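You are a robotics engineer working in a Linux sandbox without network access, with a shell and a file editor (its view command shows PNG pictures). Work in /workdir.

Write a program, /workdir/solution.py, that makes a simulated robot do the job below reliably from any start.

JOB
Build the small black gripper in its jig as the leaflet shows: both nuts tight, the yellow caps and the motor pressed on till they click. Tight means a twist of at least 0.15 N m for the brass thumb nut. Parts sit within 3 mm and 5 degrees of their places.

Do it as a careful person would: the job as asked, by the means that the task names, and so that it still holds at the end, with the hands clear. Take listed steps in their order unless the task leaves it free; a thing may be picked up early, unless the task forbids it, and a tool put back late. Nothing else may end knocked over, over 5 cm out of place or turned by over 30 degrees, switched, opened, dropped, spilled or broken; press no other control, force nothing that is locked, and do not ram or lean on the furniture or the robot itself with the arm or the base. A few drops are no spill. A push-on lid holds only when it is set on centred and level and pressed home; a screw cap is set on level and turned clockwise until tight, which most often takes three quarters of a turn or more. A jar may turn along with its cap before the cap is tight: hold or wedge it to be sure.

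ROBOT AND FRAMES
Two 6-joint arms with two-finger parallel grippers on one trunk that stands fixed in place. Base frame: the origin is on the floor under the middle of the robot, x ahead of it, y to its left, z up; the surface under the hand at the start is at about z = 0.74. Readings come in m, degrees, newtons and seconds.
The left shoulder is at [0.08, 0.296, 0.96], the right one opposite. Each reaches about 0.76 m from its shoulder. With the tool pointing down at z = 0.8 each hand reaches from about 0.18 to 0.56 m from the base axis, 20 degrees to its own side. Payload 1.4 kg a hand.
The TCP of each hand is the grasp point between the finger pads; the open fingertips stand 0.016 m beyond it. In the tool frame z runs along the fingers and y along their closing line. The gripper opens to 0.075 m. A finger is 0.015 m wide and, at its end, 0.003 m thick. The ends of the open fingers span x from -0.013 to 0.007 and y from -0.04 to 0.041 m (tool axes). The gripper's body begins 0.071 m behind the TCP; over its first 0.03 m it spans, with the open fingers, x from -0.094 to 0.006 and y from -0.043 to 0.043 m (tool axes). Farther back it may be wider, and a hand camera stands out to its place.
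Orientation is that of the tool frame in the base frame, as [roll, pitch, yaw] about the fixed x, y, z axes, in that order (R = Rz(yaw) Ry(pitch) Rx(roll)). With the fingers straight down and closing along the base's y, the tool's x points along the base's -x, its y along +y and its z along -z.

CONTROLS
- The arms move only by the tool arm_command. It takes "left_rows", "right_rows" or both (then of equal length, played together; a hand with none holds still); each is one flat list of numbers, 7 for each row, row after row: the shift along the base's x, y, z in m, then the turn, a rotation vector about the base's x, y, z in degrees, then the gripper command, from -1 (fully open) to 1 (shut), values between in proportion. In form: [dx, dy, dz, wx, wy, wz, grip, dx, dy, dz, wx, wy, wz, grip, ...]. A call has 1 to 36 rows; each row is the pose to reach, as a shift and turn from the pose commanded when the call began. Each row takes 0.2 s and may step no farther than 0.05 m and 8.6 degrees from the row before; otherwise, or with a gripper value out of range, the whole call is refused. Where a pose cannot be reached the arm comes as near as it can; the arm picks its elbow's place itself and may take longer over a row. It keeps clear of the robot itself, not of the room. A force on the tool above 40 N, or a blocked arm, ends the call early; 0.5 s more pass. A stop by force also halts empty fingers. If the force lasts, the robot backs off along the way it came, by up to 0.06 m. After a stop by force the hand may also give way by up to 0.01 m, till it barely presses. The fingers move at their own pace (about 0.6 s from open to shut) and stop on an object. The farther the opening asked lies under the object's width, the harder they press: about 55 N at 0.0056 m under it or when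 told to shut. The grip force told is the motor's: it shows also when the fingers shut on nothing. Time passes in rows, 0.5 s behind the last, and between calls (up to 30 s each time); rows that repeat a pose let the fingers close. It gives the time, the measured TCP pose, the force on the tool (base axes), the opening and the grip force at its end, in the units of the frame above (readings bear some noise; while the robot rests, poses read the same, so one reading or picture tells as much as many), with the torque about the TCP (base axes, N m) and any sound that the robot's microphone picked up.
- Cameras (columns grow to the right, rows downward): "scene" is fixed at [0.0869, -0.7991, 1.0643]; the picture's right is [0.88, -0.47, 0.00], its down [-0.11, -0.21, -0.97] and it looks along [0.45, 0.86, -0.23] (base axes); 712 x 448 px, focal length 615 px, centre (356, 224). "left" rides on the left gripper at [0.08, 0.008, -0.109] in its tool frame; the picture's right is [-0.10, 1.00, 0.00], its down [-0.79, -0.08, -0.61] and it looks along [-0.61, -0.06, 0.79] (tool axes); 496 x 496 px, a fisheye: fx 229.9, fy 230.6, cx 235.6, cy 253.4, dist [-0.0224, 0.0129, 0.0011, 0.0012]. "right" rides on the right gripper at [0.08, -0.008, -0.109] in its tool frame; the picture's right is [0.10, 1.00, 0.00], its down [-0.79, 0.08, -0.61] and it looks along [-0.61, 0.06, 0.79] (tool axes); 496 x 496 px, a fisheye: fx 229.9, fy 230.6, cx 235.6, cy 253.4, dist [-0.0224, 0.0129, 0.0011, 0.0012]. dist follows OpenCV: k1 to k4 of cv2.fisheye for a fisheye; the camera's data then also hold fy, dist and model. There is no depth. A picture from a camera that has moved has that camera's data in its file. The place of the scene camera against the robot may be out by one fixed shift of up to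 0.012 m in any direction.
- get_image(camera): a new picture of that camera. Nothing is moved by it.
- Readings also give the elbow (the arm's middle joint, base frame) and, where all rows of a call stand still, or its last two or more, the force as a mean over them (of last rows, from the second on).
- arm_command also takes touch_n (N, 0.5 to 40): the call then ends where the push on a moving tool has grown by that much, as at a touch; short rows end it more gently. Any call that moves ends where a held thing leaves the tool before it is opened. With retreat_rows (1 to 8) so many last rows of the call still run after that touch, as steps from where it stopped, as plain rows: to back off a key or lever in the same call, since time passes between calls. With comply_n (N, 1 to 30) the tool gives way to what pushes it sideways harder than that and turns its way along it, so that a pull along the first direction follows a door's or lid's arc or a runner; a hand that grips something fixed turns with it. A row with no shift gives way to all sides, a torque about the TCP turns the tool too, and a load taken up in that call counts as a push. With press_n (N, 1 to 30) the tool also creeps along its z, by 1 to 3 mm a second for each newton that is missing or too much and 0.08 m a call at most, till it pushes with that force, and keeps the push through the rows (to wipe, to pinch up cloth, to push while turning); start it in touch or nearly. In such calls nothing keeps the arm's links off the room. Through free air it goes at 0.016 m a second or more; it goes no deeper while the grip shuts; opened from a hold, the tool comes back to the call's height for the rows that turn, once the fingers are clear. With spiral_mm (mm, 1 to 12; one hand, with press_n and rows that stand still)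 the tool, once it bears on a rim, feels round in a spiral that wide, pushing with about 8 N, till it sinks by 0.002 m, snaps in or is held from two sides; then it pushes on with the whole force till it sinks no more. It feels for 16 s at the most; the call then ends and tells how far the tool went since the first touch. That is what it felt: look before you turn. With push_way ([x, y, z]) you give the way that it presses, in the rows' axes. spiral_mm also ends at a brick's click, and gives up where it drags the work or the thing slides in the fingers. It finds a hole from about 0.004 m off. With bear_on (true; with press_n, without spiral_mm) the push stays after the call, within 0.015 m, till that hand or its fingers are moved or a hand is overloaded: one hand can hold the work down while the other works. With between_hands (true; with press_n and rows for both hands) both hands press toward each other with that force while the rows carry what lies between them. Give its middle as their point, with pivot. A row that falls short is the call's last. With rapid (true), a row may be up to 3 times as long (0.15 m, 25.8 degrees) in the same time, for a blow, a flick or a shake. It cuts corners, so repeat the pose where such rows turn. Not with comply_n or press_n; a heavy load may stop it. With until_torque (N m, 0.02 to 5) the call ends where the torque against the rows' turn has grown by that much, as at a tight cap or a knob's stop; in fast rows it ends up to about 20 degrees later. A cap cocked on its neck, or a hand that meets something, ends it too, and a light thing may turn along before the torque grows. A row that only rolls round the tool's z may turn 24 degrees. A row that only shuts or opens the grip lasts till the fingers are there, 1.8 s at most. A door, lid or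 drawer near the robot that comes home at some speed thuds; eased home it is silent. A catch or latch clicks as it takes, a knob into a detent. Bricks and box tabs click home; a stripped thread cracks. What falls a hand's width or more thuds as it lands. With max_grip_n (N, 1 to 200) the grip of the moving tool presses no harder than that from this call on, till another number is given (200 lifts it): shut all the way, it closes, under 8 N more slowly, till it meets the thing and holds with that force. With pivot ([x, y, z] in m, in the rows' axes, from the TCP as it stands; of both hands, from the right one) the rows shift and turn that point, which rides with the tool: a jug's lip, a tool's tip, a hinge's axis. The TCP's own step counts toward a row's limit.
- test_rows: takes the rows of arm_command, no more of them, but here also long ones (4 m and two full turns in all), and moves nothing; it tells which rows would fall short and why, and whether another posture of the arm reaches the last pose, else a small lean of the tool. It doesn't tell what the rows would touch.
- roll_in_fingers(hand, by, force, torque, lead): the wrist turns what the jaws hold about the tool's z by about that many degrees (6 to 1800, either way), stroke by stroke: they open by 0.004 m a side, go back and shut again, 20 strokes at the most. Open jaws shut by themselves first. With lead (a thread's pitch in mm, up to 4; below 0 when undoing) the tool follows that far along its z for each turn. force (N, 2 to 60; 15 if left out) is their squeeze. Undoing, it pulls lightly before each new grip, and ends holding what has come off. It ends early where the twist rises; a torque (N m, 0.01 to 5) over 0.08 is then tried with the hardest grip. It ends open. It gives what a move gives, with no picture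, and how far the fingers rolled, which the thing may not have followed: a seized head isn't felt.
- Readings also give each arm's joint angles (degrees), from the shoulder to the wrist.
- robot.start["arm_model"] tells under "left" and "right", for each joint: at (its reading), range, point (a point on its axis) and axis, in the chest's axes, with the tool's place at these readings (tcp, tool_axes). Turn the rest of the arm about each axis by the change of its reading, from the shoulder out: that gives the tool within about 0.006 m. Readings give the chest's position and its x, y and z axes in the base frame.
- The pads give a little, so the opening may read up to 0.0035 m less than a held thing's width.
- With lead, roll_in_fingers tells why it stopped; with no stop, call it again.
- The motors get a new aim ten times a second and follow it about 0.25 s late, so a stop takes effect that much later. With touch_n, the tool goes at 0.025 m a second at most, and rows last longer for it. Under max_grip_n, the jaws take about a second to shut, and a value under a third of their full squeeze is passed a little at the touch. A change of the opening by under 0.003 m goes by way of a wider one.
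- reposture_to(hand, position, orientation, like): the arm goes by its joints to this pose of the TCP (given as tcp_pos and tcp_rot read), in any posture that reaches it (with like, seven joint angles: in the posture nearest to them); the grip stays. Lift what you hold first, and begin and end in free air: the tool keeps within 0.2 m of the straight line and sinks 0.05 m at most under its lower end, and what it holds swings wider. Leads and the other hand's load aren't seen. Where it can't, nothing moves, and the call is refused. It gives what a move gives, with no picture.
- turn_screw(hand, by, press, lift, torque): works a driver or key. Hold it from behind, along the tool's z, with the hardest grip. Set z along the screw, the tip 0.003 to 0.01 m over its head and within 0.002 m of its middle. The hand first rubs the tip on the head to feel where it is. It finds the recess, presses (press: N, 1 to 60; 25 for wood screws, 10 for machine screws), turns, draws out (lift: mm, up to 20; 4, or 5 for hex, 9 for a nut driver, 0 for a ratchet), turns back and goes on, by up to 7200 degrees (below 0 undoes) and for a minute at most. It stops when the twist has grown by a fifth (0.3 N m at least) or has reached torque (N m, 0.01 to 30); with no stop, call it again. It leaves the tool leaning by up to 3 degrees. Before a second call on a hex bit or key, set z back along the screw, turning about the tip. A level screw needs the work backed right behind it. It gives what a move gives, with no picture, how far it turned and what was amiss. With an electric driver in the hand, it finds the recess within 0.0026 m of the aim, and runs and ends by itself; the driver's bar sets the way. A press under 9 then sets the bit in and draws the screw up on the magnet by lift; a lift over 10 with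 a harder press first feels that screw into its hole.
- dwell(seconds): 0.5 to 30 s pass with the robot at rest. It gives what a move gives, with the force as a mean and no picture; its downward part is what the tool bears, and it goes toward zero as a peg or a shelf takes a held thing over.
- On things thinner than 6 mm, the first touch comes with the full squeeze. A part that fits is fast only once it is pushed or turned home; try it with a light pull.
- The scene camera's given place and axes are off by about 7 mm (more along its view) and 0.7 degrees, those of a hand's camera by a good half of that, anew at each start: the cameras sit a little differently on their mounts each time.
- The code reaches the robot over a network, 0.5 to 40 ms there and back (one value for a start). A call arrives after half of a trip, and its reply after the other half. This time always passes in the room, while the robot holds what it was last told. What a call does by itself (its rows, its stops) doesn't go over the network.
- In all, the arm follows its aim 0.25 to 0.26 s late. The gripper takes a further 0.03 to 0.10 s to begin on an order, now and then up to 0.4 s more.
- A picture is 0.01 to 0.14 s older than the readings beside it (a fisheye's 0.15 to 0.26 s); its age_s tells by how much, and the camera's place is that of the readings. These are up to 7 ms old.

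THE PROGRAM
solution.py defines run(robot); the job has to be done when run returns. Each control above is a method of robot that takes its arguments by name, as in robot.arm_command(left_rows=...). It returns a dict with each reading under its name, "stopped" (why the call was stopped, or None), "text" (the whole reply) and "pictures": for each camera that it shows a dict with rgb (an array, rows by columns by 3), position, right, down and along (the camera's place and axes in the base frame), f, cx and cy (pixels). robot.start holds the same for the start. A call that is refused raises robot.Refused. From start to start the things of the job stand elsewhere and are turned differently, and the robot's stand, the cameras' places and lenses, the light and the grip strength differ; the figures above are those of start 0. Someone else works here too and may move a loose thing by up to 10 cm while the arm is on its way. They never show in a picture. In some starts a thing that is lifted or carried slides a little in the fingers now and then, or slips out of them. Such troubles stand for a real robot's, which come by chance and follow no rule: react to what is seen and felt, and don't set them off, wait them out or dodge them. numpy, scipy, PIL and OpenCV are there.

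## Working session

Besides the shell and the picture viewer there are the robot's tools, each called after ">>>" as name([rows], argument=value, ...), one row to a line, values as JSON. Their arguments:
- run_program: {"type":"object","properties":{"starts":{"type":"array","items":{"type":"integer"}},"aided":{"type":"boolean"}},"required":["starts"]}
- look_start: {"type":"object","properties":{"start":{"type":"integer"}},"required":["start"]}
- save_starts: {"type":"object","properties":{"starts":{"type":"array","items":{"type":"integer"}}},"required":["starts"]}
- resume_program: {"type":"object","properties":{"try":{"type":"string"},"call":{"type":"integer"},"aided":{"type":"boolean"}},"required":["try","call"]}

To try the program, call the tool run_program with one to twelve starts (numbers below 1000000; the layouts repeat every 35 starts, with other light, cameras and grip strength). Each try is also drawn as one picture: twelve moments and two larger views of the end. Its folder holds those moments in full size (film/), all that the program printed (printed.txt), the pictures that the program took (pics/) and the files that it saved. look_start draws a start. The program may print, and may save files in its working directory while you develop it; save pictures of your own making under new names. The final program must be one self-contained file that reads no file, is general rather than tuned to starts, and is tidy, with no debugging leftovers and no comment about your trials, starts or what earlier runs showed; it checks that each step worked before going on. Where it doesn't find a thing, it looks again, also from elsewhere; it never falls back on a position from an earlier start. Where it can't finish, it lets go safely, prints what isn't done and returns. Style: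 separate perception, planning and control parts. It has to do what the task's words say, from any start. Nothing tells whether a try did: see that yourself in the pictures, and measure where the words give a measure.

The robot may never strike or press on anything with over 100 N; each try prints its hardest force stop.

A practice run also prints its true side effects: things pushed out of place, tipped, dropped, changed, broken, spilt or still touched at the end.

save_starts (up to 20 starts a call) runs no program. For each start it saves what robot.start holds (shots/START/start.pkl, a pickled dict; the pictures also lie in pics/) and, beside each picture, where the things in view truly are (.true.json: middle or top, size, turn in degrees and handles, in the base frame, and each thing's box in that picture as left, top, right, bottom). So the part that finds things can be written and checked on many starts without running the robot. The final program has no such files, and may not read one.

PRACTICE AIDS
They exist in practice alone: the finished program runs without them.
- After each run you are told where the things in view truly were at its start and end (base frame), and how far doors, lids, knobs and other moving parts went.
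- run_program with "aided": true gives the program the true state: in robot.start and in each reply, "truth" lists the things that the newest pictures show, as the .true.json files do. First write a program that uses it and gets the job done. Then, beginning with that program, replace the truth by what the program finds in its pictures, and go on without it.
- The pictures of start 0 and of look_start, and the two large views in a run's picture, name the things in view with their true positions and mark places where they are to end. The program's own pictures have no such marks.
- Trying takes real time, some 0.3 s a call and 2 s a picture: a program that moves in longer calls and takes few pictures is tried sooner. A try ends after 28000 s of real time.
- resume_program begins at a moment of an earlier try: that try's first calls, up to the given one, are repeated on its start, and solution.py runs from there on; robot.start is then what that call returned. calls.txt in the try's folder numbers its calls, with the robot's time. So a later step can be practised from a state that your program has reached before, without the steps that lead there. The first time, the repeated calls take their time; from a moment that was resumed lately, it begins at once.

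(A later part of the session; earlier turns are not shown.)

View /tmp/a.png

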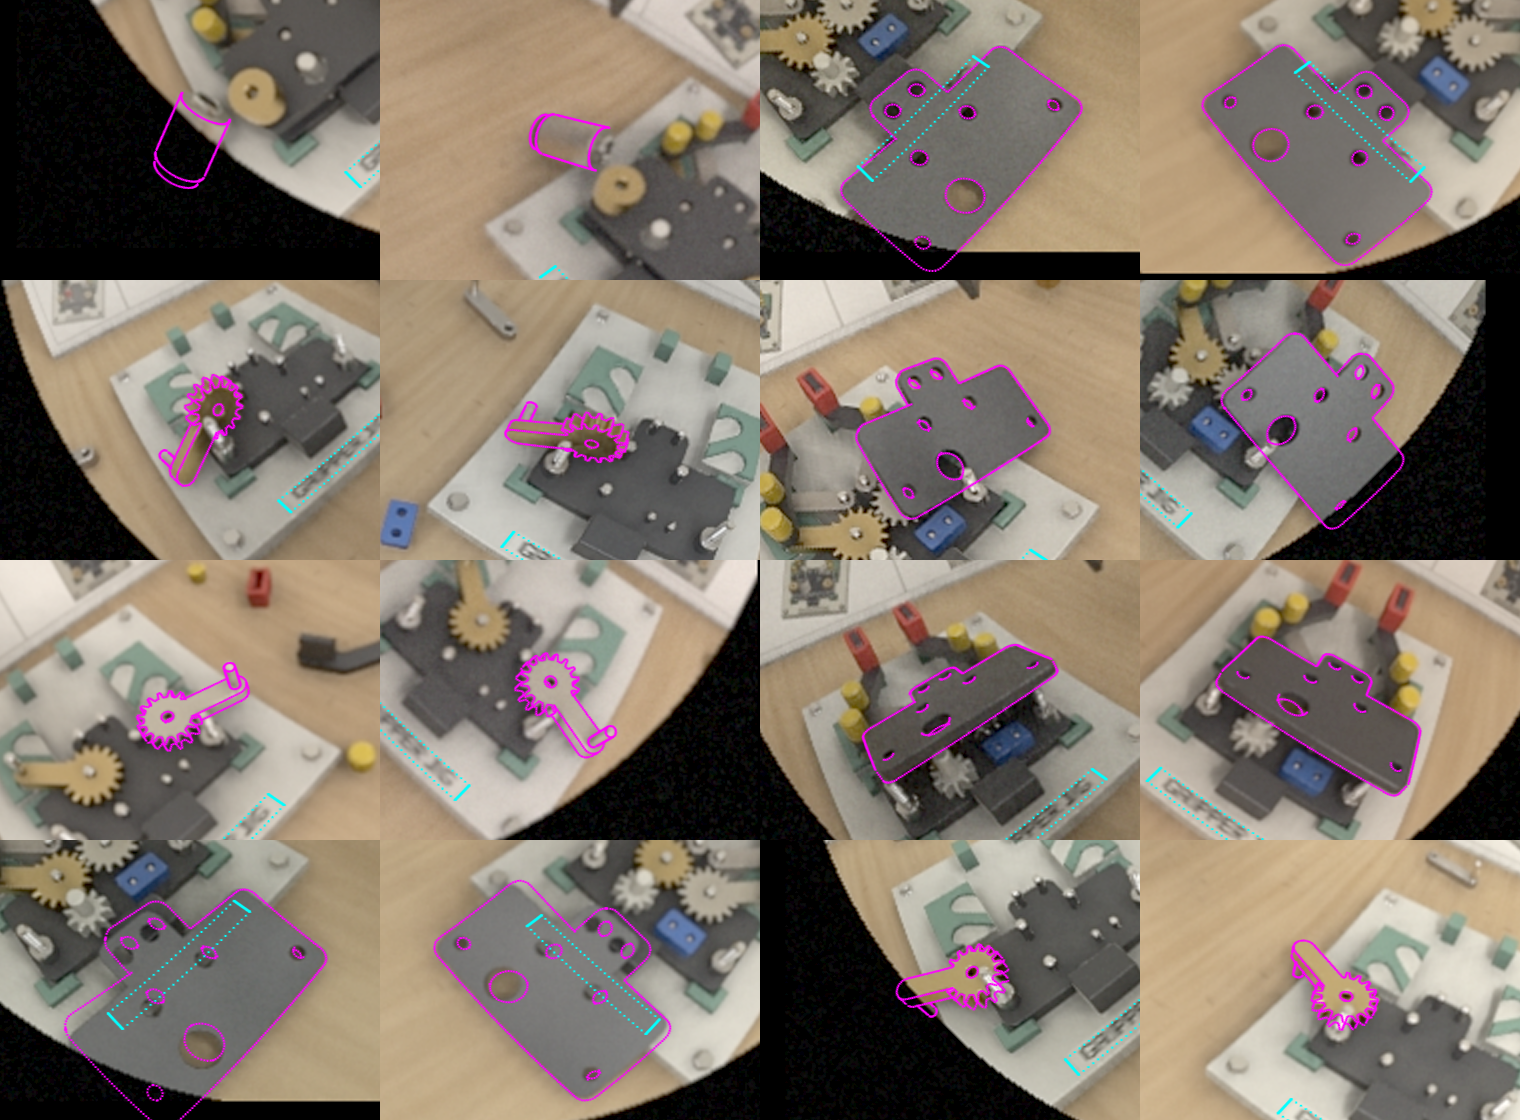

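```bash
cd /workdir && wc -l src/*.py && cat dev/ed.py && cat dev/build.py && cat src/n_builder.py
```

```text
   112 src/a_geometry.py
   228 src/b_shape.py
    97 src/c_arm.py
   188 src/c_things.py
   199 src/d_vision.py
   141 src/e_calibrate.py
   191 src/f_detect.py
   155 src/g_bench.py
    90 src/h_terrain.py
   305 src/i_grasps.py
    76 src/j_routes.py
   158 src/m_rig.py
   657 src/n_builder.py
  2597 total
import glob
def _f(n): return glob.glob(f'/workdir/src/{n}*.py')[0] if '/' not in n else '/workdir/'+n
def rep(n,a,b):
    s=open(_f(n)).read();assert s.count(a)==1,(n,s.count(a),a[:80]);open(_f(n),'w').write(s.replace(a,b))
def span(n,a,b,new):
    s=open(_f(n)).read();assert s.count(a)==1,(n,s.count(a),a);i=s.index(a);j=s.index(b,i+1) if b else len(s);open(_f(n),'w').write(s[:i]+new+s[j:])
import glob,sys,re
s=''.join(open(f).read() for f in sorted(glob.glob('/workdir/src/*.py'),key=lambda f:f.replace('c_arm','c_u')))
for extra in sys.argv[1:]: s+=open(f'/workdir/dev/{extra}.py').read()
if not sys.argv[1:]: s=''.join(l for l in s.splitlines(True) if not re.match(r'\s*(DEBUG|SAVE)\(',l) and not l.rstrip().endswith('# dev'))
compile(s,'s','exec');open('/workdir/solution.py','w').write(s.rstrip()+'\n')
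# ======================================================================================
# Control: doing the job
# ======================================================================================

TIGHT_TWIST = 0.38
MOST_DRIFT = 4.7 * MM
FAINT_SCORE = 0.3
RISKY_COST = 20
FREE_TURNS, MOST_TURNS = 4.5, 10
MOST_ATTEMPTS, MOST_RESEATS, MOST_REPAIRS, MOST_PECKS = 20, 3, 8, 15


class Hunch:
    """How likely a seat lies off where it was seen: ahead, aside, and turned (all in mm)."""

    def __init__(self, spread):
        self.offsets = lattice(*[(4 * size, 0.5) if size > 0.1 else None for size in spread])
        self.belief = (1 + length(self.offsets / spread) ** 2 / 4) ** -3.5

    def best(self):
        return self.offsets[self.belief.argmax()]

    def rule_out(self, offset):
        self.belief *= 1 - 0.8 * np.exp(-0.5 * length((self.offsets - offset) / (1.3, 1.0, 1.0)) ** 2)


class Load:
    """A part in a hand: where it sits in the fingers, and where against the hand's reckoned pose."""

    def __init__(self, transfer, in_hand, doubt):
        part, grasp = transfer.part, transfer.grasp
        self.part, self.grasp, self.hand, self.doubt = part, grasp, grasp.hand, doubt
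        self.refuge = part.place if part.on_table else transfer.goal
        self.pivot = pose(PAD_POINT, tool_rotation(0, grasp.tilt).T)
        settled = self.slip(in_hand) * (1, 0, 1, 0, 1, grasp.round)
        self.in_hand = self.reckoned = self.pivot @ nudged(np.eye(4), settled) @ inverse(grasp.tool @ self.pivot)

    def slip(self, in_hand):
        """How the part sits against the plan: ahead, aside and up, and turned about these."""
        return difference(inverse(self.pivot) @ in_hand @ self.grasp.tool @ self.pivot, np.eye(4))

    def seen_in(self, view, ahead, up, pitch):
        """The part's pose in the hand as the view shows it, and its score, given how far off it may be (mm, degrees)."""
        hand = view.camera @ inverse(view.arm.mount())
        yaw = 0.01 if self.part.kind.period == 0 else 4 if self.grasp.round else 0.8
        spread = np.array([ahead, 0.5, up, 0.4, pitch, yaw]) * UNITS
        seen = fit_thing(view, Freedom(Thing(self.part.kind, hand @ self.in_hand), spread, hand @ self.pivot))
        return inverse(hand) @ seen.place, seen.score

    def watch(self, view):
        """The part's pose in the hand after a carry, in which it may have slid."""
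        slid, slid_score = self.seen_in(view, 1.5, 4, 3)
        held, held_score = self.seen_in(view, 1.2, self.doubt, 1.3)
        DEBUG("held", self.slip(held) / U, held_score, self.slip(slid) / U, slid_score)
        pixels = [view.project(apply(inverse(view.arm.mount()) @ place, self.part.kind.shape.middle)) for place in (slid, held)]
        if slid_score < held_score + 0.08 or length(pixels[0] - pixels[1]) < 3.5:
            return held
        DEBUG("NOTE", "slid")
        self.in_hand, self.doubt = slid, 1.5
        return slid

    def tool_for(self, place, height):
        return raised(place, height) @ inverse(self.reckoned)


class Builder:
    """Keeps track of where everything is, and works through the leaflet."""

    def __init__(self, robot):
        self.rig = Rig(robot)
        self.arms = self.rig.arms
        self.jig, self.table, self.surroundings = None, None, None
        self.loose, self.lost, self.built, self.load = [], [], {}, None

    def things(self, without=None):
        return [thing for thing in (self.jig, *self.built.values(), *self.loose) if thing is not without]

    def terrain(self, without=None):
        return Terrain(self.surroundings, self.things(without))

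    def missing(self):
        """How many more parts of each kind the job needs than are known."""
        return collections.Counter(step.kind for step in STEPS.values()) - collections.Counter(thing.kind.upright for thing in self.things())

    def look_round(self, variant):
        views = []
        for poses in survey_poses(self.arms, variant):
            self.rig.follow({hand: [tool] for hand, tool in poses.items()})
            views += [self.rig.look(hand) for hand in HANDS]
        return views

    def survey(self):
        """Finds the jig, the arms' errors, the parts, and whatever else stands on the table."""
        rig, views, close_ups = self.rig, [], []
        for variant in range(3):
            views += self.look_round(variant)
            place = calibrate(self.arms, views)
            if place is not None:
                break
        else:
            raise GivenUp("the jig is nowhere to be seen")
        self.jig = Thing(JIG, place)
        for hand, arm in self.arms.items():
            rig.follow({OTHER[hand]: [rest_pose(self.arms[OTHER[hand]])]})
            for tool in calibration_poses(arm, self.jig):
                rig.follow({hand: [tool]})
                close_ups.append(rig.look(hand))
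        refined = calibrate(self.arms, views + close_ups, place)
        self.jig.place = place if refined is None else refined
        self.loose = find_parts(views, WHOLE_TABLE, self.missing(), [self.jig])
        self.table, self.surroundings = survey_surroundings(views, Terrain.COARSE, self.things())

    def limb(self, hand):
        return cKDTree(limb_points(self.arms[hand], self.rig.tool(hand)))

    def travel(self, hand, goal, load=None):
        """Moves the hand to the goal by a free way."""
        rig, terrain = self.rig, self.terrain(load and load.part)
        points = hand_points(round(max(rig.grip[hand], rig.opening(hand)) / MM))
        if load:
            points = np.vstack([points, apply(load.in_hand, load.part.kind.shape.sole[::3])])
        route = plan_route(self.arms[hand], terrain, rig.tool(hand), goal, points, self.limb(OTHER[hand]))
        if not route:
            raise Setback("there is no free way")
        rig.lag[hand] = np.zeros(6)
        rig.follow({hand: route}, 0.7 if load else 1.0)

    def park(self, hand):
        rest = rest_pose(self.arms[hand])
        self.rig.grip[hand] = FULL_OPENING
        if length(self.rig.tool(hand)[:3, 3] - rest[:3, 3]) > 0.02:
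            self.travel(hand, rest)

    def look_from(self, hand, tools):
        """Yields a view from each of the poses to which there is a free way."""
        self.park(OTHER[hand])
        self.rig.grip[hand] = FULL_OPENING
        for tool in tools:
            try:
                self.travel(hand, tool)
            except Setback:
                continue
            yield self.rig.look(hand)

    def nearest_hand(self, point):
        return min(HANDS, key=lambda hand: length(point - self.arms[hand].base))

    def close_ups(self, point):
        hand = self.nearest_hand(point)
        return list(self.look_from(hand, close_up_poses(self.arms[hand], point)))

    def seek_on_table(self, kind, views, grid):
        """Yields the parts of the kind that the views show on any of their sides, each made sure of from nearby."""
        for found in find_parts(views, grid, dict.fromkeys(sides_of(kind), 1), self.things()):
            if self.table[Terrain.COARSE.cells(found.middle)]:
                part = fit_any_side(found, nearest_views(views + self.close_ups(found.middle), found.middle, 3) or views[:1])
                DEBUG("search", found.score, part.middle / MM, part.score, part.kind.rest[2, :3], TRUE(part))
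                if part.score > 0.33:
                    yield part

    def seek_on_work(self, kind):
        """Yields the part of the kind that lies on the work, if one shows there."""
        terrain, things = self.terrain(), self.things()
        views = [view for hand, arm in self.arms.items() for view in self.look_from(hand, search_poses(arm, self.jig.middle))]
        for view in views:
            fit_work(view, self.jig, [], things)
        seats = [(kind, (self.jig.place @ step.seat)[None]) for step in STEPS.values() if step.kind is kind and step.label not in self.built]
        patches = [terrain.rests_near(kind, self.jig.middle[:2] + Terrain.PATCH * steps) for steps in lattice((1, 1), (1, 1))]
        found = max((fit for rests in [seats] + patches for fit in fits_on_work(views, rests, things)), key=merit, default=None)
        if found:
            close_ups = self.close_ups(found.middle)
            for view in close_ups:
                fit_work(view, self.jig, [], things + [found])
            part = fit_freely(found, close_ups + views, things)
            DEBUG("onwork", found.score, part.middle / MM, part.score, part.kind.rest[2, :3], tilt_of(part.place) / DEG, TRUE(part))
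            if part.score > max(least_score(kind), 0.33):
                yield part

    def search_near(self, part):
        """Looks for a lost part round the place where it last was, and then everywhere."""
        hand, kind = self.nearest_hand(part.middle), part.kind.upright
        views = list(self.look_from(hand, search_poses(self.arms[hand], part.middle)))
        for found in self.seek_on_table(kind, views, Grid.around(part.middle, 0.2)):
            if found.score > 0.48:
                self.loose.append(found)
                return
        self.search_table(0, kind)

    def search_table(self, variant, kind):
        """Looks for all loose parts anew, and with special care for one of the kind."""
        for hand in HANDS:
            self.park(hand)
        views, self.loose = self.look_round(variant), []
        self.loose = [part for part in find_parts(views, WHOLE_TABLE, self.missing(), self.things())
                      if part.kind is not kind or part.score > FAINT_SCORE]
        if self.missing()[kind]:
            self.loose += sorted([*self.seek_on_table(kind, views, WHOLE_TABLE), *self.seek_on_work(kind)], key=merit)[-1:]
        self.table, self.surroundings = survey_surroundings(views, Terrain.COARSE, self.things())
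        DEBUG("NOTE", "resurvey", len(self.missing()))

    def touch_table(self, hand, tool):
        """Lowers the finger tips from just above the pose until they touch. Returns the height that they read."""
        for depth in (4 * MM, 9 * MM):
            error = self.rig.ease(hand, raised(tool, -depth), 0.08)
            DEBUG("touch", error / U)
            if error[2] < -2.5 * MM:
                break
        self.rig.relax(hand)
        return apply(self.rig.tool(hand), FINGER_TIP)[:, 2].min()

    def spot(self, part, view, depth):
        """Notes where a close view shows a part on the table, and makes sure that the plan for it still holds."""
        seen = find_again(part, view, self.things(part), depth)
        change = difference(seen.place, part.place)
        DEBUG("hover", (change / U)[[0, 1, 2, 5]], seen.score)
        if seen.score < FAINT_SCORE:
            raise Lost("the part is no longer where it was")
        part.place = seen.place
        if length(change[:2]) > 12 * MM or abs(change[5]) > 20 * DEG:
            raise Moved("the part lies otherwise than it did")

    def reach_on_table(self, part, grasp):
        """Brings the fingers round a part on the table. Returns its pose, and how sure its height is (mm)."""
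        rig, hand = self.rig, grasp.hand
        view, can_touch = rig.look(hand), grasp.tilt <= FLATTEST_TILT
        self.spot(part, view, 0.7 * MM if can_touch else 3 * MM)
        place = part.place
        terrain, lowest = self.terrain(), raised(place @ grasp.tool, -grasp.level)
        openings = [opening for opening in (grasp.opening(ROOMY), grasp.opening(2 * ROOMY)) if can_touch
                    and (grasp.level < 4 * MM or terrain.clearance(lowest[None], hand_points(round(opening / MM)))[0] > 1)]
        rig.grip[hand] = openings[0] if openings else grasp.opening(ROOMY)
        target = lowest if openings else place @ grasp.tool
        for height, speed, learn in ((0.022, 0.3, 0.6), (0.008, 0.12, 0.4)):
            rig.ease(hand, raised(target, height), speed, learn)
        if openings:
            floor = self.touch_table(hand, target)
            place = fit_level(part.kind, raised(place, floor - place[2, 3]), [view], 4 * MM, 0.05 * MM, 0.1).place
            DEBUG("floor", (floor - TABLE) / MM, difference(place @ grasp.tool, rig.tool(hand)) / U)
        if grasp.level:
            rig.settle(hand, place @ grasp.tool)
        elif length(difference(place @ grasp.tool, rig.tool(hand))[:2]) > 2.5 * MM:
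            rig.ease(hand, raised(place @ grasp.tool, 0.006), 0.08, 0.5)
            place = raised(place, self.touch_table(hand, place @ grasp.tool) - place[2, 3])
        return place, 0.4 if openings else 1.5

    def reach_on_work(self, part, grasp):
        """Brings the fingers round a part that rests on other things. Returns as reach_on_table does."""
        rig, hand = self.rig, grasp.hand
        view, others = rig.look(hand), [self.jig, *self.built.values()]
        fit_work(view, self.jig, [], [part, *others])
        seen = fit_thing(view, Freedom(part, np.array([1, 1, 1, 2, 2, 2]) * UNITS), others)
        DEBUG("perched", difference(seen.place, part.place) / U, seen.score, TRUE(seen))
        if seen.score < FAINT_SCORE:
            raise Lost("the part is no longer where it was")
        place = view.reckoned_camera() @ inverse(view.camera) @ seen.place
        rig.grip[hand] = grasp.opening(CRAMPED)
        rig.ease(hand, place @ raised(grasp.tool, 0.03), 0.3, 0.6)
        for height in (0.018, 0):
            rig.settle(hand, place @ raised(grasp.tool, height))
        return place, 1.5

    def pick(self, transfer):
        rig, part, grasp, hand = self.rig, transfer.part, transfer.grasp, transfer.grasp.hand
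        part.place = transfer.source
        self.park(OTHER[hand])
        rig.grip[hand] = FULL_OPENING
        self.travel(hand, raised(part.place @ grasp.tool, HOVER))
        place, doubt = self.reach_on_table(part, grasp) if part.on_table else self.reach_on_work(part, grasp)
        rig.set_grip(hand, 0.0)
< truncated lines 296-384 >
...  def feel_on(self, step, load, turn):
        """Pecks at the seat until the part goes over its pins, with a new look now and then. Returns the seat as felt."""
        rig, hand, rim = self.rig, load.hand, step.kind.shape.radius
        goal, bite = self.inspect(step, load) @ turn, step.depth - (4 * MM if step.depth > 10 * MM else 3 * MM)
        keyed = step.kind.period >= np.pi
        hunch = Hunch((1.5 + 1.5 * (load.grasp.tilt > 42 * DEG), 1.1 if step.kind is PAD else 0.8, 0.6 if keyed else 0.1))
        axes = rot_z(yaw_of(rig.tool(hand) @ load.pivot))
        for count in range(MOST_PECKS):
            offset = hunch.best()
            shift = np.r_[axes[:, :2] @ offset[:2], 0, 0, offset[2] / rim] * MM
            if count:
                rig.ease(hand, load.tool_for(nudged(goal, shift), step.depth + 0.018), 0.12)
            rig.ease(hand, load.tool_for(nudged(goal, shift), step.depth + 0.009), 0.07, 0.3 if count else 0.5)
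            if count % 5 == 0:
                goal = self.inspect(step, load) @ turn
            rig.ease(hand, load.tool_for(nudged(goal, shift), step.depth + 0.003), 0.04)
            height = self.stir(load, nudged(goal, shift), bite, 1.5, 1.5 * MM, 0.7 * MM / rim * keyed, 9)
            DEBUG("peck", offset, (axes.T @ self.gap(load, goal)[:3]) / MM)
            if height < bite:
                return nudged(goal, self.gap(load, goal) * (1, 1, 0, 0, 0, keyed))
            hunch.rule_out(offset)
        raise Setback("the part does not go on")

    def push_home(self, step, load, goal):
        """Works the part down its pins. Returns whether it has arrived."""
        clicks = step.kind in (CAP, MOTOR)
        for force in (1.5, 3, 5, 8):
            if clicks and self.rig.has_heard("snap"):
                break
            turn = 1.5 * MM / step.kind.shape.radius if force > 2 else 0
            height = self.stir(load, nudged(goal, self.gap(load, goal) * (0.7, 0.7, 0, 0, 0, 0.7)), -MM, force, MM, turn, 10)
            if length(self.gap(load, goal)[:2]) > MOST_DRIFT and not self.rig.has_heard("snap"):
                raise Setback("the part has gone down beside its pins")
            if not clicks and height < 2 * MM:
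                break
        return self.rig.has_heard("snap") if clicks else height < 4.5 * MM

    def draw_off(self, hand):
        """Lifts the held part gently off whatever it has gone over."""
        rig = self.rig
        rig.relax(hand)
        start = rig.tool(hand)
        rig.lift(hand, start, 0.02, 0.04)
        rig.lift(hand, start, HOVER, 0.2)

    def insert(self, step, load, drawn):
        """Sets the held part on at its drawn seat and lets it go."""
        rig, hand = self.rig, load.hand
        self.travel(hand, load.tool_for(drawn, HOVER), load)
        rig.ease(hand, load.tool_for(drawn, step.depth + 0.018), 0.2, 0.6)
        rig.heard.clear()
        felt = self.feel_on(step, load, inverse(self.jig.place @ step.seat) @ drawn)
        if not self.push_home(step, load, felt):
            raise Setback("the part does not go down")
        if step.kind is NUT:
            self.start_thread(load, felt)
        elif step.kind is PAD:
            self.stir(load, drawn, MM, 0.0, MM, 0, 8)  # takes the finger to the middle of its play
        self.let_go(hand, load.grasp.opening(RELEASE))
        load.part.place = drawn

    def check_seat(self, step, part, hand):
        """Looks at a part that has been set on, and notes where it is. Returns the verdict of fit_seated.

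        Where the part does not show, it is looked at from other sides too.
        """
        turn = inverse(self.jig.place @ step.seat) @ part.place
        for view in itertools.chain([self.rig.look(hand)], self.look_from(hand, close_up_poses(self.arms[hand], part.middle))):
            seat = self.find_seat(step, view, [part]) @ turn
            seen, verdict = fit_seated(view, part.kind, seat, {self.jig, *self.built.values()} - {part})
            DEBUG("seated", difference(seen.place, seat) / U, seen.score, verdict, step.label, TRUE(Thing(step.kind, seat)))
            if verdict != "unseen":
                break
        if verdict == "askew":
            part.place = seen.place
        return verdict

    def review(self):
        """Makes sure that the parts which nothing holds down are still in their seats. Returns whether all are."""
        for label, part in reversed(list(self.built.items())):
            if is_exposed(label, self.built) and self.check_seat(STEPS[label], part, self.nearest_hand(self.jig.middle)) == "unseen":
                self.note(STEPS[label], "the part has come out of its seat")
                self.lost.append(self.built.pop(label))
        return not self.lost

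    def swing(self, grasp, places, force=0.0):
        """Carries the hand round with the nut's poses, bearing down with the force. Returns the twist on it."""
        hand, axis = grasp.hand, places[0][:3, 3]
        arm = self.arms[hand]
        aims = [joints + arm.strain(joints, axis, -force * UP) for joints in arm.joints_for(places @ grasp.tool)]
        self.rig.play({hand: self.rig.paced(hand, aims, 1.1)})
        return self.rig.twist(hand, axis)

    def start_thread(self, load, goal):
        """Gives the nut a first turn before it is let go."""
        felt = pose((self.rig.tool(load.hand) @ inverse(load.grasp.tool))[:3, 3])
        for places in free_strokes(self.arms, self.terrain(load.part), load.grasp, felt):
            turns = np.array([wrapped(yaw_of(goal) - yaw_of(place)) for place in places])
            if ((turns > 0) & (turns < 15 * DEG)).any():
                self.swing(load.grasp, places[(turns > 0) & (turns < 45 * DEG)], 1.5)

    def stroke(self, grasp, places, pace):
        """Turns the nut through the poses, so many at a time. Returns whether it has become tight."""
        rig, hand = self.rig, grasp.hand
        done, twist = 1, 0.0
        seen = []  # dev
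        rig.set_grip(hand, 0.0)
        try:
            if abs(rig.opening(hand) - grasp.width) > 4 * MM:
                raise Setback("the fingers missed the nut")
            while done < len(places) and twist < TIGHT_TWIST:
                count = 1 if twist > TIGHT_TWIST / 2 else pace
                twist = self.swing(grasp, places[done:done + count], 1.0)
                seen.append(round(twist * 100))  # dev
                done += count
            DEBUG("turn", *seen, rig.opening(hand) / MM, (difference(rig.tool(hand) @ inverse(grasp.tool), places[0]) / U)[:3])
        finally:
            rig.set_grip(hand, grasp.opening(NUT_SPARE))
        return twist >= TIGHT_TWIST

    def reach_nut(self, step, part):
        """Brings the open fingers round a nut on its stud. Returns the grasp, and the nut's poses in a stroke."""
        rig, halfway = self.rig, pose(-THREAD / 2 * UP)
        grasp, places = plan_stroke(self.arms, self.terrain(part), self.jig.place @ step.seat @ halfway)
        if len(places) < 7:
            raise GivenUp("there is no room to turn the nut")
        hand, middle = grasp.hand, len(places) // 2
        DEBUG("stroke", hand, grasp.tilt / DEG, len(places) * 7 - 7)
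        self.park(OTHER[hand])
        rig.grip[hand] = FULL_OPENING
        self.travel(hand, raised(places[middle] @ grasp.tool, HOVER))
        view = rig.look(hand)
        seat = self.find_seat(step, view, [part])
        places[:, :3, 3] = (view.reckoned_camera() @ inverse(view.camera) @ seat @ halfway)[:3, 3]
        rig.grip[hand] = grasp.opening(NUT_SPARE)
        for height, speed in ((0.025, 0.3), (0, 0.12)):
            rig.ease(hand, raised(places[middle] @ grasp.tool, height), speed)
        self.swing(grasp, places[middle::-1])
        return grasp, places

    def screw_down(self, step, part):
        """Runs the nut down stroke by stroke, feeling for the twist more often as it nears the cover.

        Returns whether the nut is tight and down.
        """
        turns = 0.0
        for _ in range(3):
            try:
                grasp, places = self.reach_nut(step, part)
                while turns < MOST_TURNS and not self.stroke(grasp, places, 7 if turns < FREE_TURNS else 2):
                    turns += (len(places) - 1) * STROKE_STEP / (2 * np.pi)
                    self.swing(grasp, places[::-1])
            except Setback as setback:
                self.note(step, setback)
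                continue
            finally:
                self.lift_hands()
            if turns >= MOST_TURNS:
                break
            DEBUG("NOTE", "tight %.1f" % turns)
            part.place = raised(self.jig.place @ step.seat, -THREAD)
            if self.check_seat(step, part, grasp.hand) == "right" or turns > FREE_TURNS:
                return True
        if 1 < turns < MOST_TURNS:
            raise GivenUp("the nut does not run down")
        return False

    def lift_hands(self):
        for hand in HANDS:
            if self.rig.tool(hand)[2, 3] < TABLE + 0.09:
                self.draw_off(hand)

    def recover(self):
        """Clears up after a setback: lifts the hands, and puts down what is held."""
        self.lift_hands()
        if self.load:
            self.set_down(self.load, self.load.refuge)

    def lose(self, part):
        """Notes that a part has to be looked for; one that fell is sought under the hand."""
        if self.load:
            part.place, self.load = flat_pose(*self.rig.tool(self.load.hand)[:2, 3], TABLE), None
        if part in self.loose:
            self.loose.remove(part)
            self.lost.append(part)

    def choose_move(self, step, failed, surveys):
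        """The next carry for the step, or else a push. Parts that are lost or out of reach are looked for first."""
        while self.lost:
            self.search_near(self.lost.pop())
        while True:
            parts = [part for part in self.loose if part.kind.upright is step.kind]
            transfers = [plan_transfer(self.arms, self.terrain(part), self.table, part, self.jig.place @ step.seat, failed)
                         for part in [part for part in parts if not part.on_table] or parts]
            move = min(filter(None, transfers), key=lambda transfer: transfer.cost, default=None)
            if not move or move.cost > RISKY_COST:
                shoves = (plan_shove(self.arms, self.terrain(part), self.terrain(), self.table, part) for part in parts)
                move = next(filter(None, shoves), move)
            if move:
                return move
            if not surveys:
                raise GivenUp(f"there is no {step.kind.name} " + ("within reach" if parts else "to be seen"))
            self.search_table(surveys.pop(), step.kind)

    def carry(self, step, transfer):
        """Makes the transfer. Returns whether the part has gone on at its seat."""
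        DEBUG("==", step.label, transfer.grasp.hand, transfer.grasp.width / MM, transfer.grasp.tilt / DEG, transfer.final, transfer.cost)
        load = self.pick(transfer)
        if transfer.final:
            self.insert(step, load, transfer.goal)
        else:
            self.set_down(load, transfer.goal)
            if not transfer.part.on_table:
                self.lose(transfer.part)  # it has been turned over, and settles in its own way
        return transfer.final

    def finish(self, step, transfer, last_chance):
        """Checks a part that has gone on, and tightens it if it is a nut. Returns whether it may stay."""
        part = transfer.part
        if step.kind in (CAP, MOTOR):
            return True
        verdict = self.check_seat(step, part, transfer.grasp.hand)
        if step.kind is NUT and self.screw_down(step, part):
            return True
        if verdict == "unseen":
            raise Lost("the part has not stayed in its seat")
        return step.kind is not NUT and (verdict == "right" or last_chance)

    @staticmethod
    def note(step, setback):
        print(f"{step.label}: {setback}")
        DEBUG("setback", setback)

    def do_step(self, step):
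        """Brings a part to the step's seat, and tries again after setbacks. Breaks off if an earlier part has come out."""
        failed, surveys, seatings, move = [], [0, 2, 1], 0, None
        upset, doubtful = False, step.kind is COVER
        for _ in range(MOST_ATTEMPTS):
            try:
                if upset:
                    self.recover()
                upset, move = False, self.choose_move(step, failed, surveys)
                if isinstance(move, Shove):
                    self.shove(move)
                    continue
                if doubtful and move.final and not self.review():
                    return
                if self.carry(step, move):
                    seatings += 1
                    if self.finish(step, move, seatings > MOST_RESEATS):
                        self.loose.remove(move.part)
                        self.built[step.label] = Thing(step.kind, raised(self.jig.place @ step.seat, -THREAD * (step.kind is NUT)))
                        return
                    DEBUG("NOTE", "reseat")
            except Setback as setback:
                self.note(step, setback)
                upset = doubtful = True
                if isinstance(setback, Lost):
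                    self.lose(move.part)
                    SAVE(self, "lost", step.label)
                elif isinstance(move, Transfer) and not isinstance(setback, Moved):
                    failed.append(move.grasp)
        raise GivenUp("too many attempts have failed")

    def build(self):
        """Works through the leaflet, and goes back to any step whose part has come out again."""
        for _ in range(len(STEPS) + MOST_REPAIRS):
            to_do = [step for step in STEPS.values() if step.label not in self.built]
            if to_do:
                self.do_step(to_do[0])
                SAVE(self, to_do[0].label)
            elif self.review():
                return
        raise GivenUp("parts keep coming out of their seats")

    def withdraw(self):
        """Puts down what is held, if need be right where it is, and takes both hands clear."""
        with contextlib.suppress(Setback):
            self.recover()
        with contextlib.suppress(Setback):
            if self.load:
                place = self.rig.tool(self.load.hand) @ self.load.reckoned
                self.lower(self.load, raised(place, self.terrain(self.load.part).level_under(self.load.part.kind, place) - place[2, 3]))
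        for hand in HANDS:
            with contextlib.suppress(Setback):
                self.park(hand)


def run(robot):
    cv2.setNumThreads(1)
    builder = Builder(robot)
    try:
        builder.survey()
        builder.build()
        print("The gripper is built.")
    except (GivenUp, Setback) as reason:
        left = [label for label in STEPS if label not in builder.built]
        print(f"Stopped, because {reason}. Not done: {', '.join(left) or 'the last check'}.")
    if builder.table is not None:
        builder.withdraw()
```

```bash
cd /workdir && sed -n 248,388p src/n_builder.py
```

```text
        rig, hand = self.rig, grasp.hand
        view, others = rig.look(hand), [self.jig, *self.built.values()]
        fit_work(view, self.jig, [], [part, *others])
        seen = fit_thing(view, Freedom(part, np.array([1, 1, 1, 2, 2, 2]) * UNITS), others)
        DEBUG("perched", difference(seen.place, part.place) / U, seen.score, TRUE(seen))
        if seen.score < FAINT_SCORE:
            raise Lost("the part is no longer where it was")
        place = view.reckoned_camera() @ inverse(view.camera) @ seen.place
        rig.grip[hand] = grasp.opening(CRAMPED)
        rig.ease(hand, place @ raised(grasp.tool, 0.03), 0.3, 0.6)
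        for height in (0.018, 0):
            rig.settle(hand, place @ raised(grasp.tool, height))
        return place, 1.5

    def pick(self, transfer):
        rig, part, grasp, hand = self.rig, transfer.part, transfer.grasp, transfer.grasp.hand
        part.place = transfer.source
        self.park(OTHER[hand])
        rig.grip[hand] = FULL_OPENING
        self.travel(hand, raised(part.place @ grasp.tool, HOVER))
        place, doubt = self.reach_on_table(part, grasp) if part.on_table else self.reach_on_work(part, grasp)
        rig.set_grip(hand, 0.0)
        if not grasp.width - 3 * MM < rig.opening(hand) < grasp.span + 1.5 * MM:
            DEBUG("shut", rig.opening(hand) / MM)
            self.let_go(hand, min(rig.opening(hand) + RELEASE, FULL_OPENING))
            raise Lost("the fingers missed the part")
        load = self.load = Load(transfer, inverse(rig.tool(hand)) @ place, doubt)
        before = load.slip(load.in_hand)  # dev
        load.in_hand, _ = load.seen_in(rig.look(hand), 1.5, doubt, 0.5)
        load.reckoned = load.in_hand
        DEBUG("shut", rig.opening(hand) / MM, before / U, load.slip(load.in_hand) / U, _, TRUE(Thing(part.kind, rig.tool(hand) @ load.in_hand)))
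        if part.on_table:
            rig.ease(hand, raised(place @ grasp.tool, HOVER), 0.3)
        else:
            self.draw_off(hand)
        return load

    def shove(self, shove):
        """Pushes a part across the table with the shut fingers."""
        rig, hand, part = self.rig, shove.hand, shove.part
        DEBUG("== shove", hand, 0.0, 180 - tilt_of(shove.start) / DEG, shove.way / MM)
        self.park(OTHER[hand])
        rig.set_grip(hand, 0.0)
        self.travel(hand, raised(shove.start, HOVER))
        before = part.middle
        self.spot(part, rig.look(hand), 0.7 * MM)
        start = pose(part.middle - before) @ shove.start
        for height, speed, learn in ((0.022, 0.3, 0.6), (0.008, 0.12, 0.4)):
            rig.ease(hand, raised(start, height), speed, learn)
        self.touch_table(hand, start)
        start[2, 3] = rig.tool(hand)[2, 3]
        for share in np.linspace(0.2, 1, 5):
            rig.ease(hand, pose(share * shove.way) @ start, 0.1, 0.5)
            DEBUG("push", difference(rig.tool(hand), pose(share * shove.way) @ start) / U, rig.reading[hand + "_wrist_force"])
        self.draw_off(hand)
        part.place = pose(shove.shift) @ part.place
        self.lose(part)

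    def find_seat(self, step, view, hidden_by=()):
        labels = sorted({"body", *(base for base, _ in step.anchors)} & set(self.built))
        bases = fit_work(view, self.jig, [self.built[label] for label in labels], [*self.built.values(), *hidden_by])
        return seat_on(step, self.jig, dict(zip(labels, bases)))

    def inspect(self, step, load):
        """Looks where the part is in the hand, and the hand against the work. Returns the seat."""
        view, tool = self.rig.look(load.hand), self.rig.tool(load.hand)
        in_hand = load.watch(view)
        seat = self.find_seat(step, view, [Thing(step.kind, tool @ in_hand)])
        load.reckoned = inverse(tool) @ view.camera @ inverse(view.arm.mount()) @ in_hand
        DEBUG("watch", load.slip(in_hand) / U, TRUE(Thing(step.kind, tool @ in_hand)), "seat", (difference(inverse(self.jig.place) @ seat, step.seat) / U)[[0, 1, 5]], "cam", difference(tool @ load.reckoned, tool @ in_hand)[:3] / MM)
        return seat

    def set_down(self, load, place):
        self.travel(load.hand, load.tool_for(place, HOVER), load)
        self.lower(load, place)

    def lower(self, load, place):
        rig, hand = self.rig, load.hand
        rig.ease(hand, load.tool_for(place, 0.012), 0.25, 0.6)
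        rig.ease(hand, load.tool_for(place, -0.004), 0.08)
        DEBUG("set", self.gap(load, place) / U, rig.opening(hand) / MM)
        self.let_go(hand, load.grasp.opening(RELEASE))
        load.part.place = place

    def let_go(self, hand, opening):
        """Opens the fingers with the arm at ease, and lifts them clear."""
        rig = self.rig
        rig.relax(hand)
        self.load, start = None, rig.tool(hand)
        rig.set_grip(hand, opening)
        rig.lift(hand, start, 0.015, 0.1)
        rig.lift(hand, start, HOVER, 0.3)

    def gap(self, load, goal):
        """How far the held part is from the goal."""
        return difference(self.rig.tool(load.hand) @ load.reckoned, goal)

    def stir(self, load, goal, height, force, radius, turn, rows):
        """Lowers the part to the height and pushes with the force, while working it round in a spiral."""
        rig, hand = self.rig, load.hand
        swells, phases = np.r_[np.linspace(0.15, 1, rows - 2), 0.5, 0][:, None], 0.95 * np.arange(rows)
        ways = np.c_[np.cos(phases), np.sin(phases), np.zeros(rows)]
        steps = swells * np.c_[radius * ways, turn * np.sin(0.6 * phases)[:, None] * UP]
        aims = rig.aim_for(hand, np.array([load.tool_for(nudged(goal, step), height) for step in steps]))
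        forces = force * np.minimum(np.arange(1, rows + 1) / 3, 1)[:, None] * (0.5 * np.minimum(swells * radius / (2 * MM), 1) * ways - UP)
        strain = self.arms[hand].strain(rig.joints[hand], goal[:3, 3], forces)
        rig.play({hand: np.vstack([rig.paced(hand, aims[-1:], 0.05), aims + strain])})
        DEBUG("stir", height / MM, force, radius / MM, self.gap(load, goal) / U)
        return self.gap(load, goal)[2]

    def feel_on(self, step, load, turn):
        """Pecks at the seat until the part goes over its pins, with a new look now and then. Returns the seat as felt."""
        rig, hand, rim = self.rig, load.hand, step.kind.shape.radius
        goal, bite = self.inspect(step, load) @ turn, step.depth - (4 * MM if step.depth > 10 * MM else 3 * MM)
        keyed = step.kind.period >= np.pi
        hunch = Hunch((1.5 + 1.5 * (load.grasp.tilt > 42 * DEG), 1.1 if step.kind is PAD else 0.8, 0.6 if keyed else 0.1))
        axes = rot_z(yaw_of(rig.tool(hand) @ load.pivot))
        for count in range(MOST_PECKS):
            offset = hunch.best()
            shift = np.r_[axes[:, :2] @ offset[:2], 0, 0, offset[2] / rim] * MM
            if count:
                rig.ease(hand, load.tool_for(nudged(goal, shift), step.depth + 0.018), 0.12)
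            rig.ease(hand, load.tool_for(nudged(goal, shift), step.depth + 0.009), 0.07, 0.3 if count else 0.5)
            if count % 5 == 0:
                goal = self.inspect(step, load) @ turn
            rig.ease(hand, load.tool_for(nudged(goal, shift), step.depth + 0.003), 0.04)
            height = self.stir(load, nudged(goal, shift), bite, 1.5, 1.5 * MM, 0.7 * MM / rim * keyed, 9)
            DEBUG("peck", offset, (axes.T @ self.gap(load, goal)[:3]) / MM)
            if height < bite:
                return nudged(goal, self.gap(load, goal) * (1, 1, 0, 0, 0, keyed))
            hunch.rule_out(offset)
        raise Setback("the part does not go on")

    def push_home(self, step, load, goal):
        """Works the part down its pins. Returns whether it has arrived."""
        clicks = step.kind in (CAP, MOTOR)
        for force in (1.5, 3, 5, 8):
            if clicks and self.rig.has_heard("snap"):
                break
            turn = 1.5 * MM / step.kind.shape.radius if force > 2 else 0
            height = self.stir(load, nudged(goal, self.gap(load, goal) * (0.7, 0.7, 0, 0, 0, 0.7)), -MM, force, MM, turn, 10)
```

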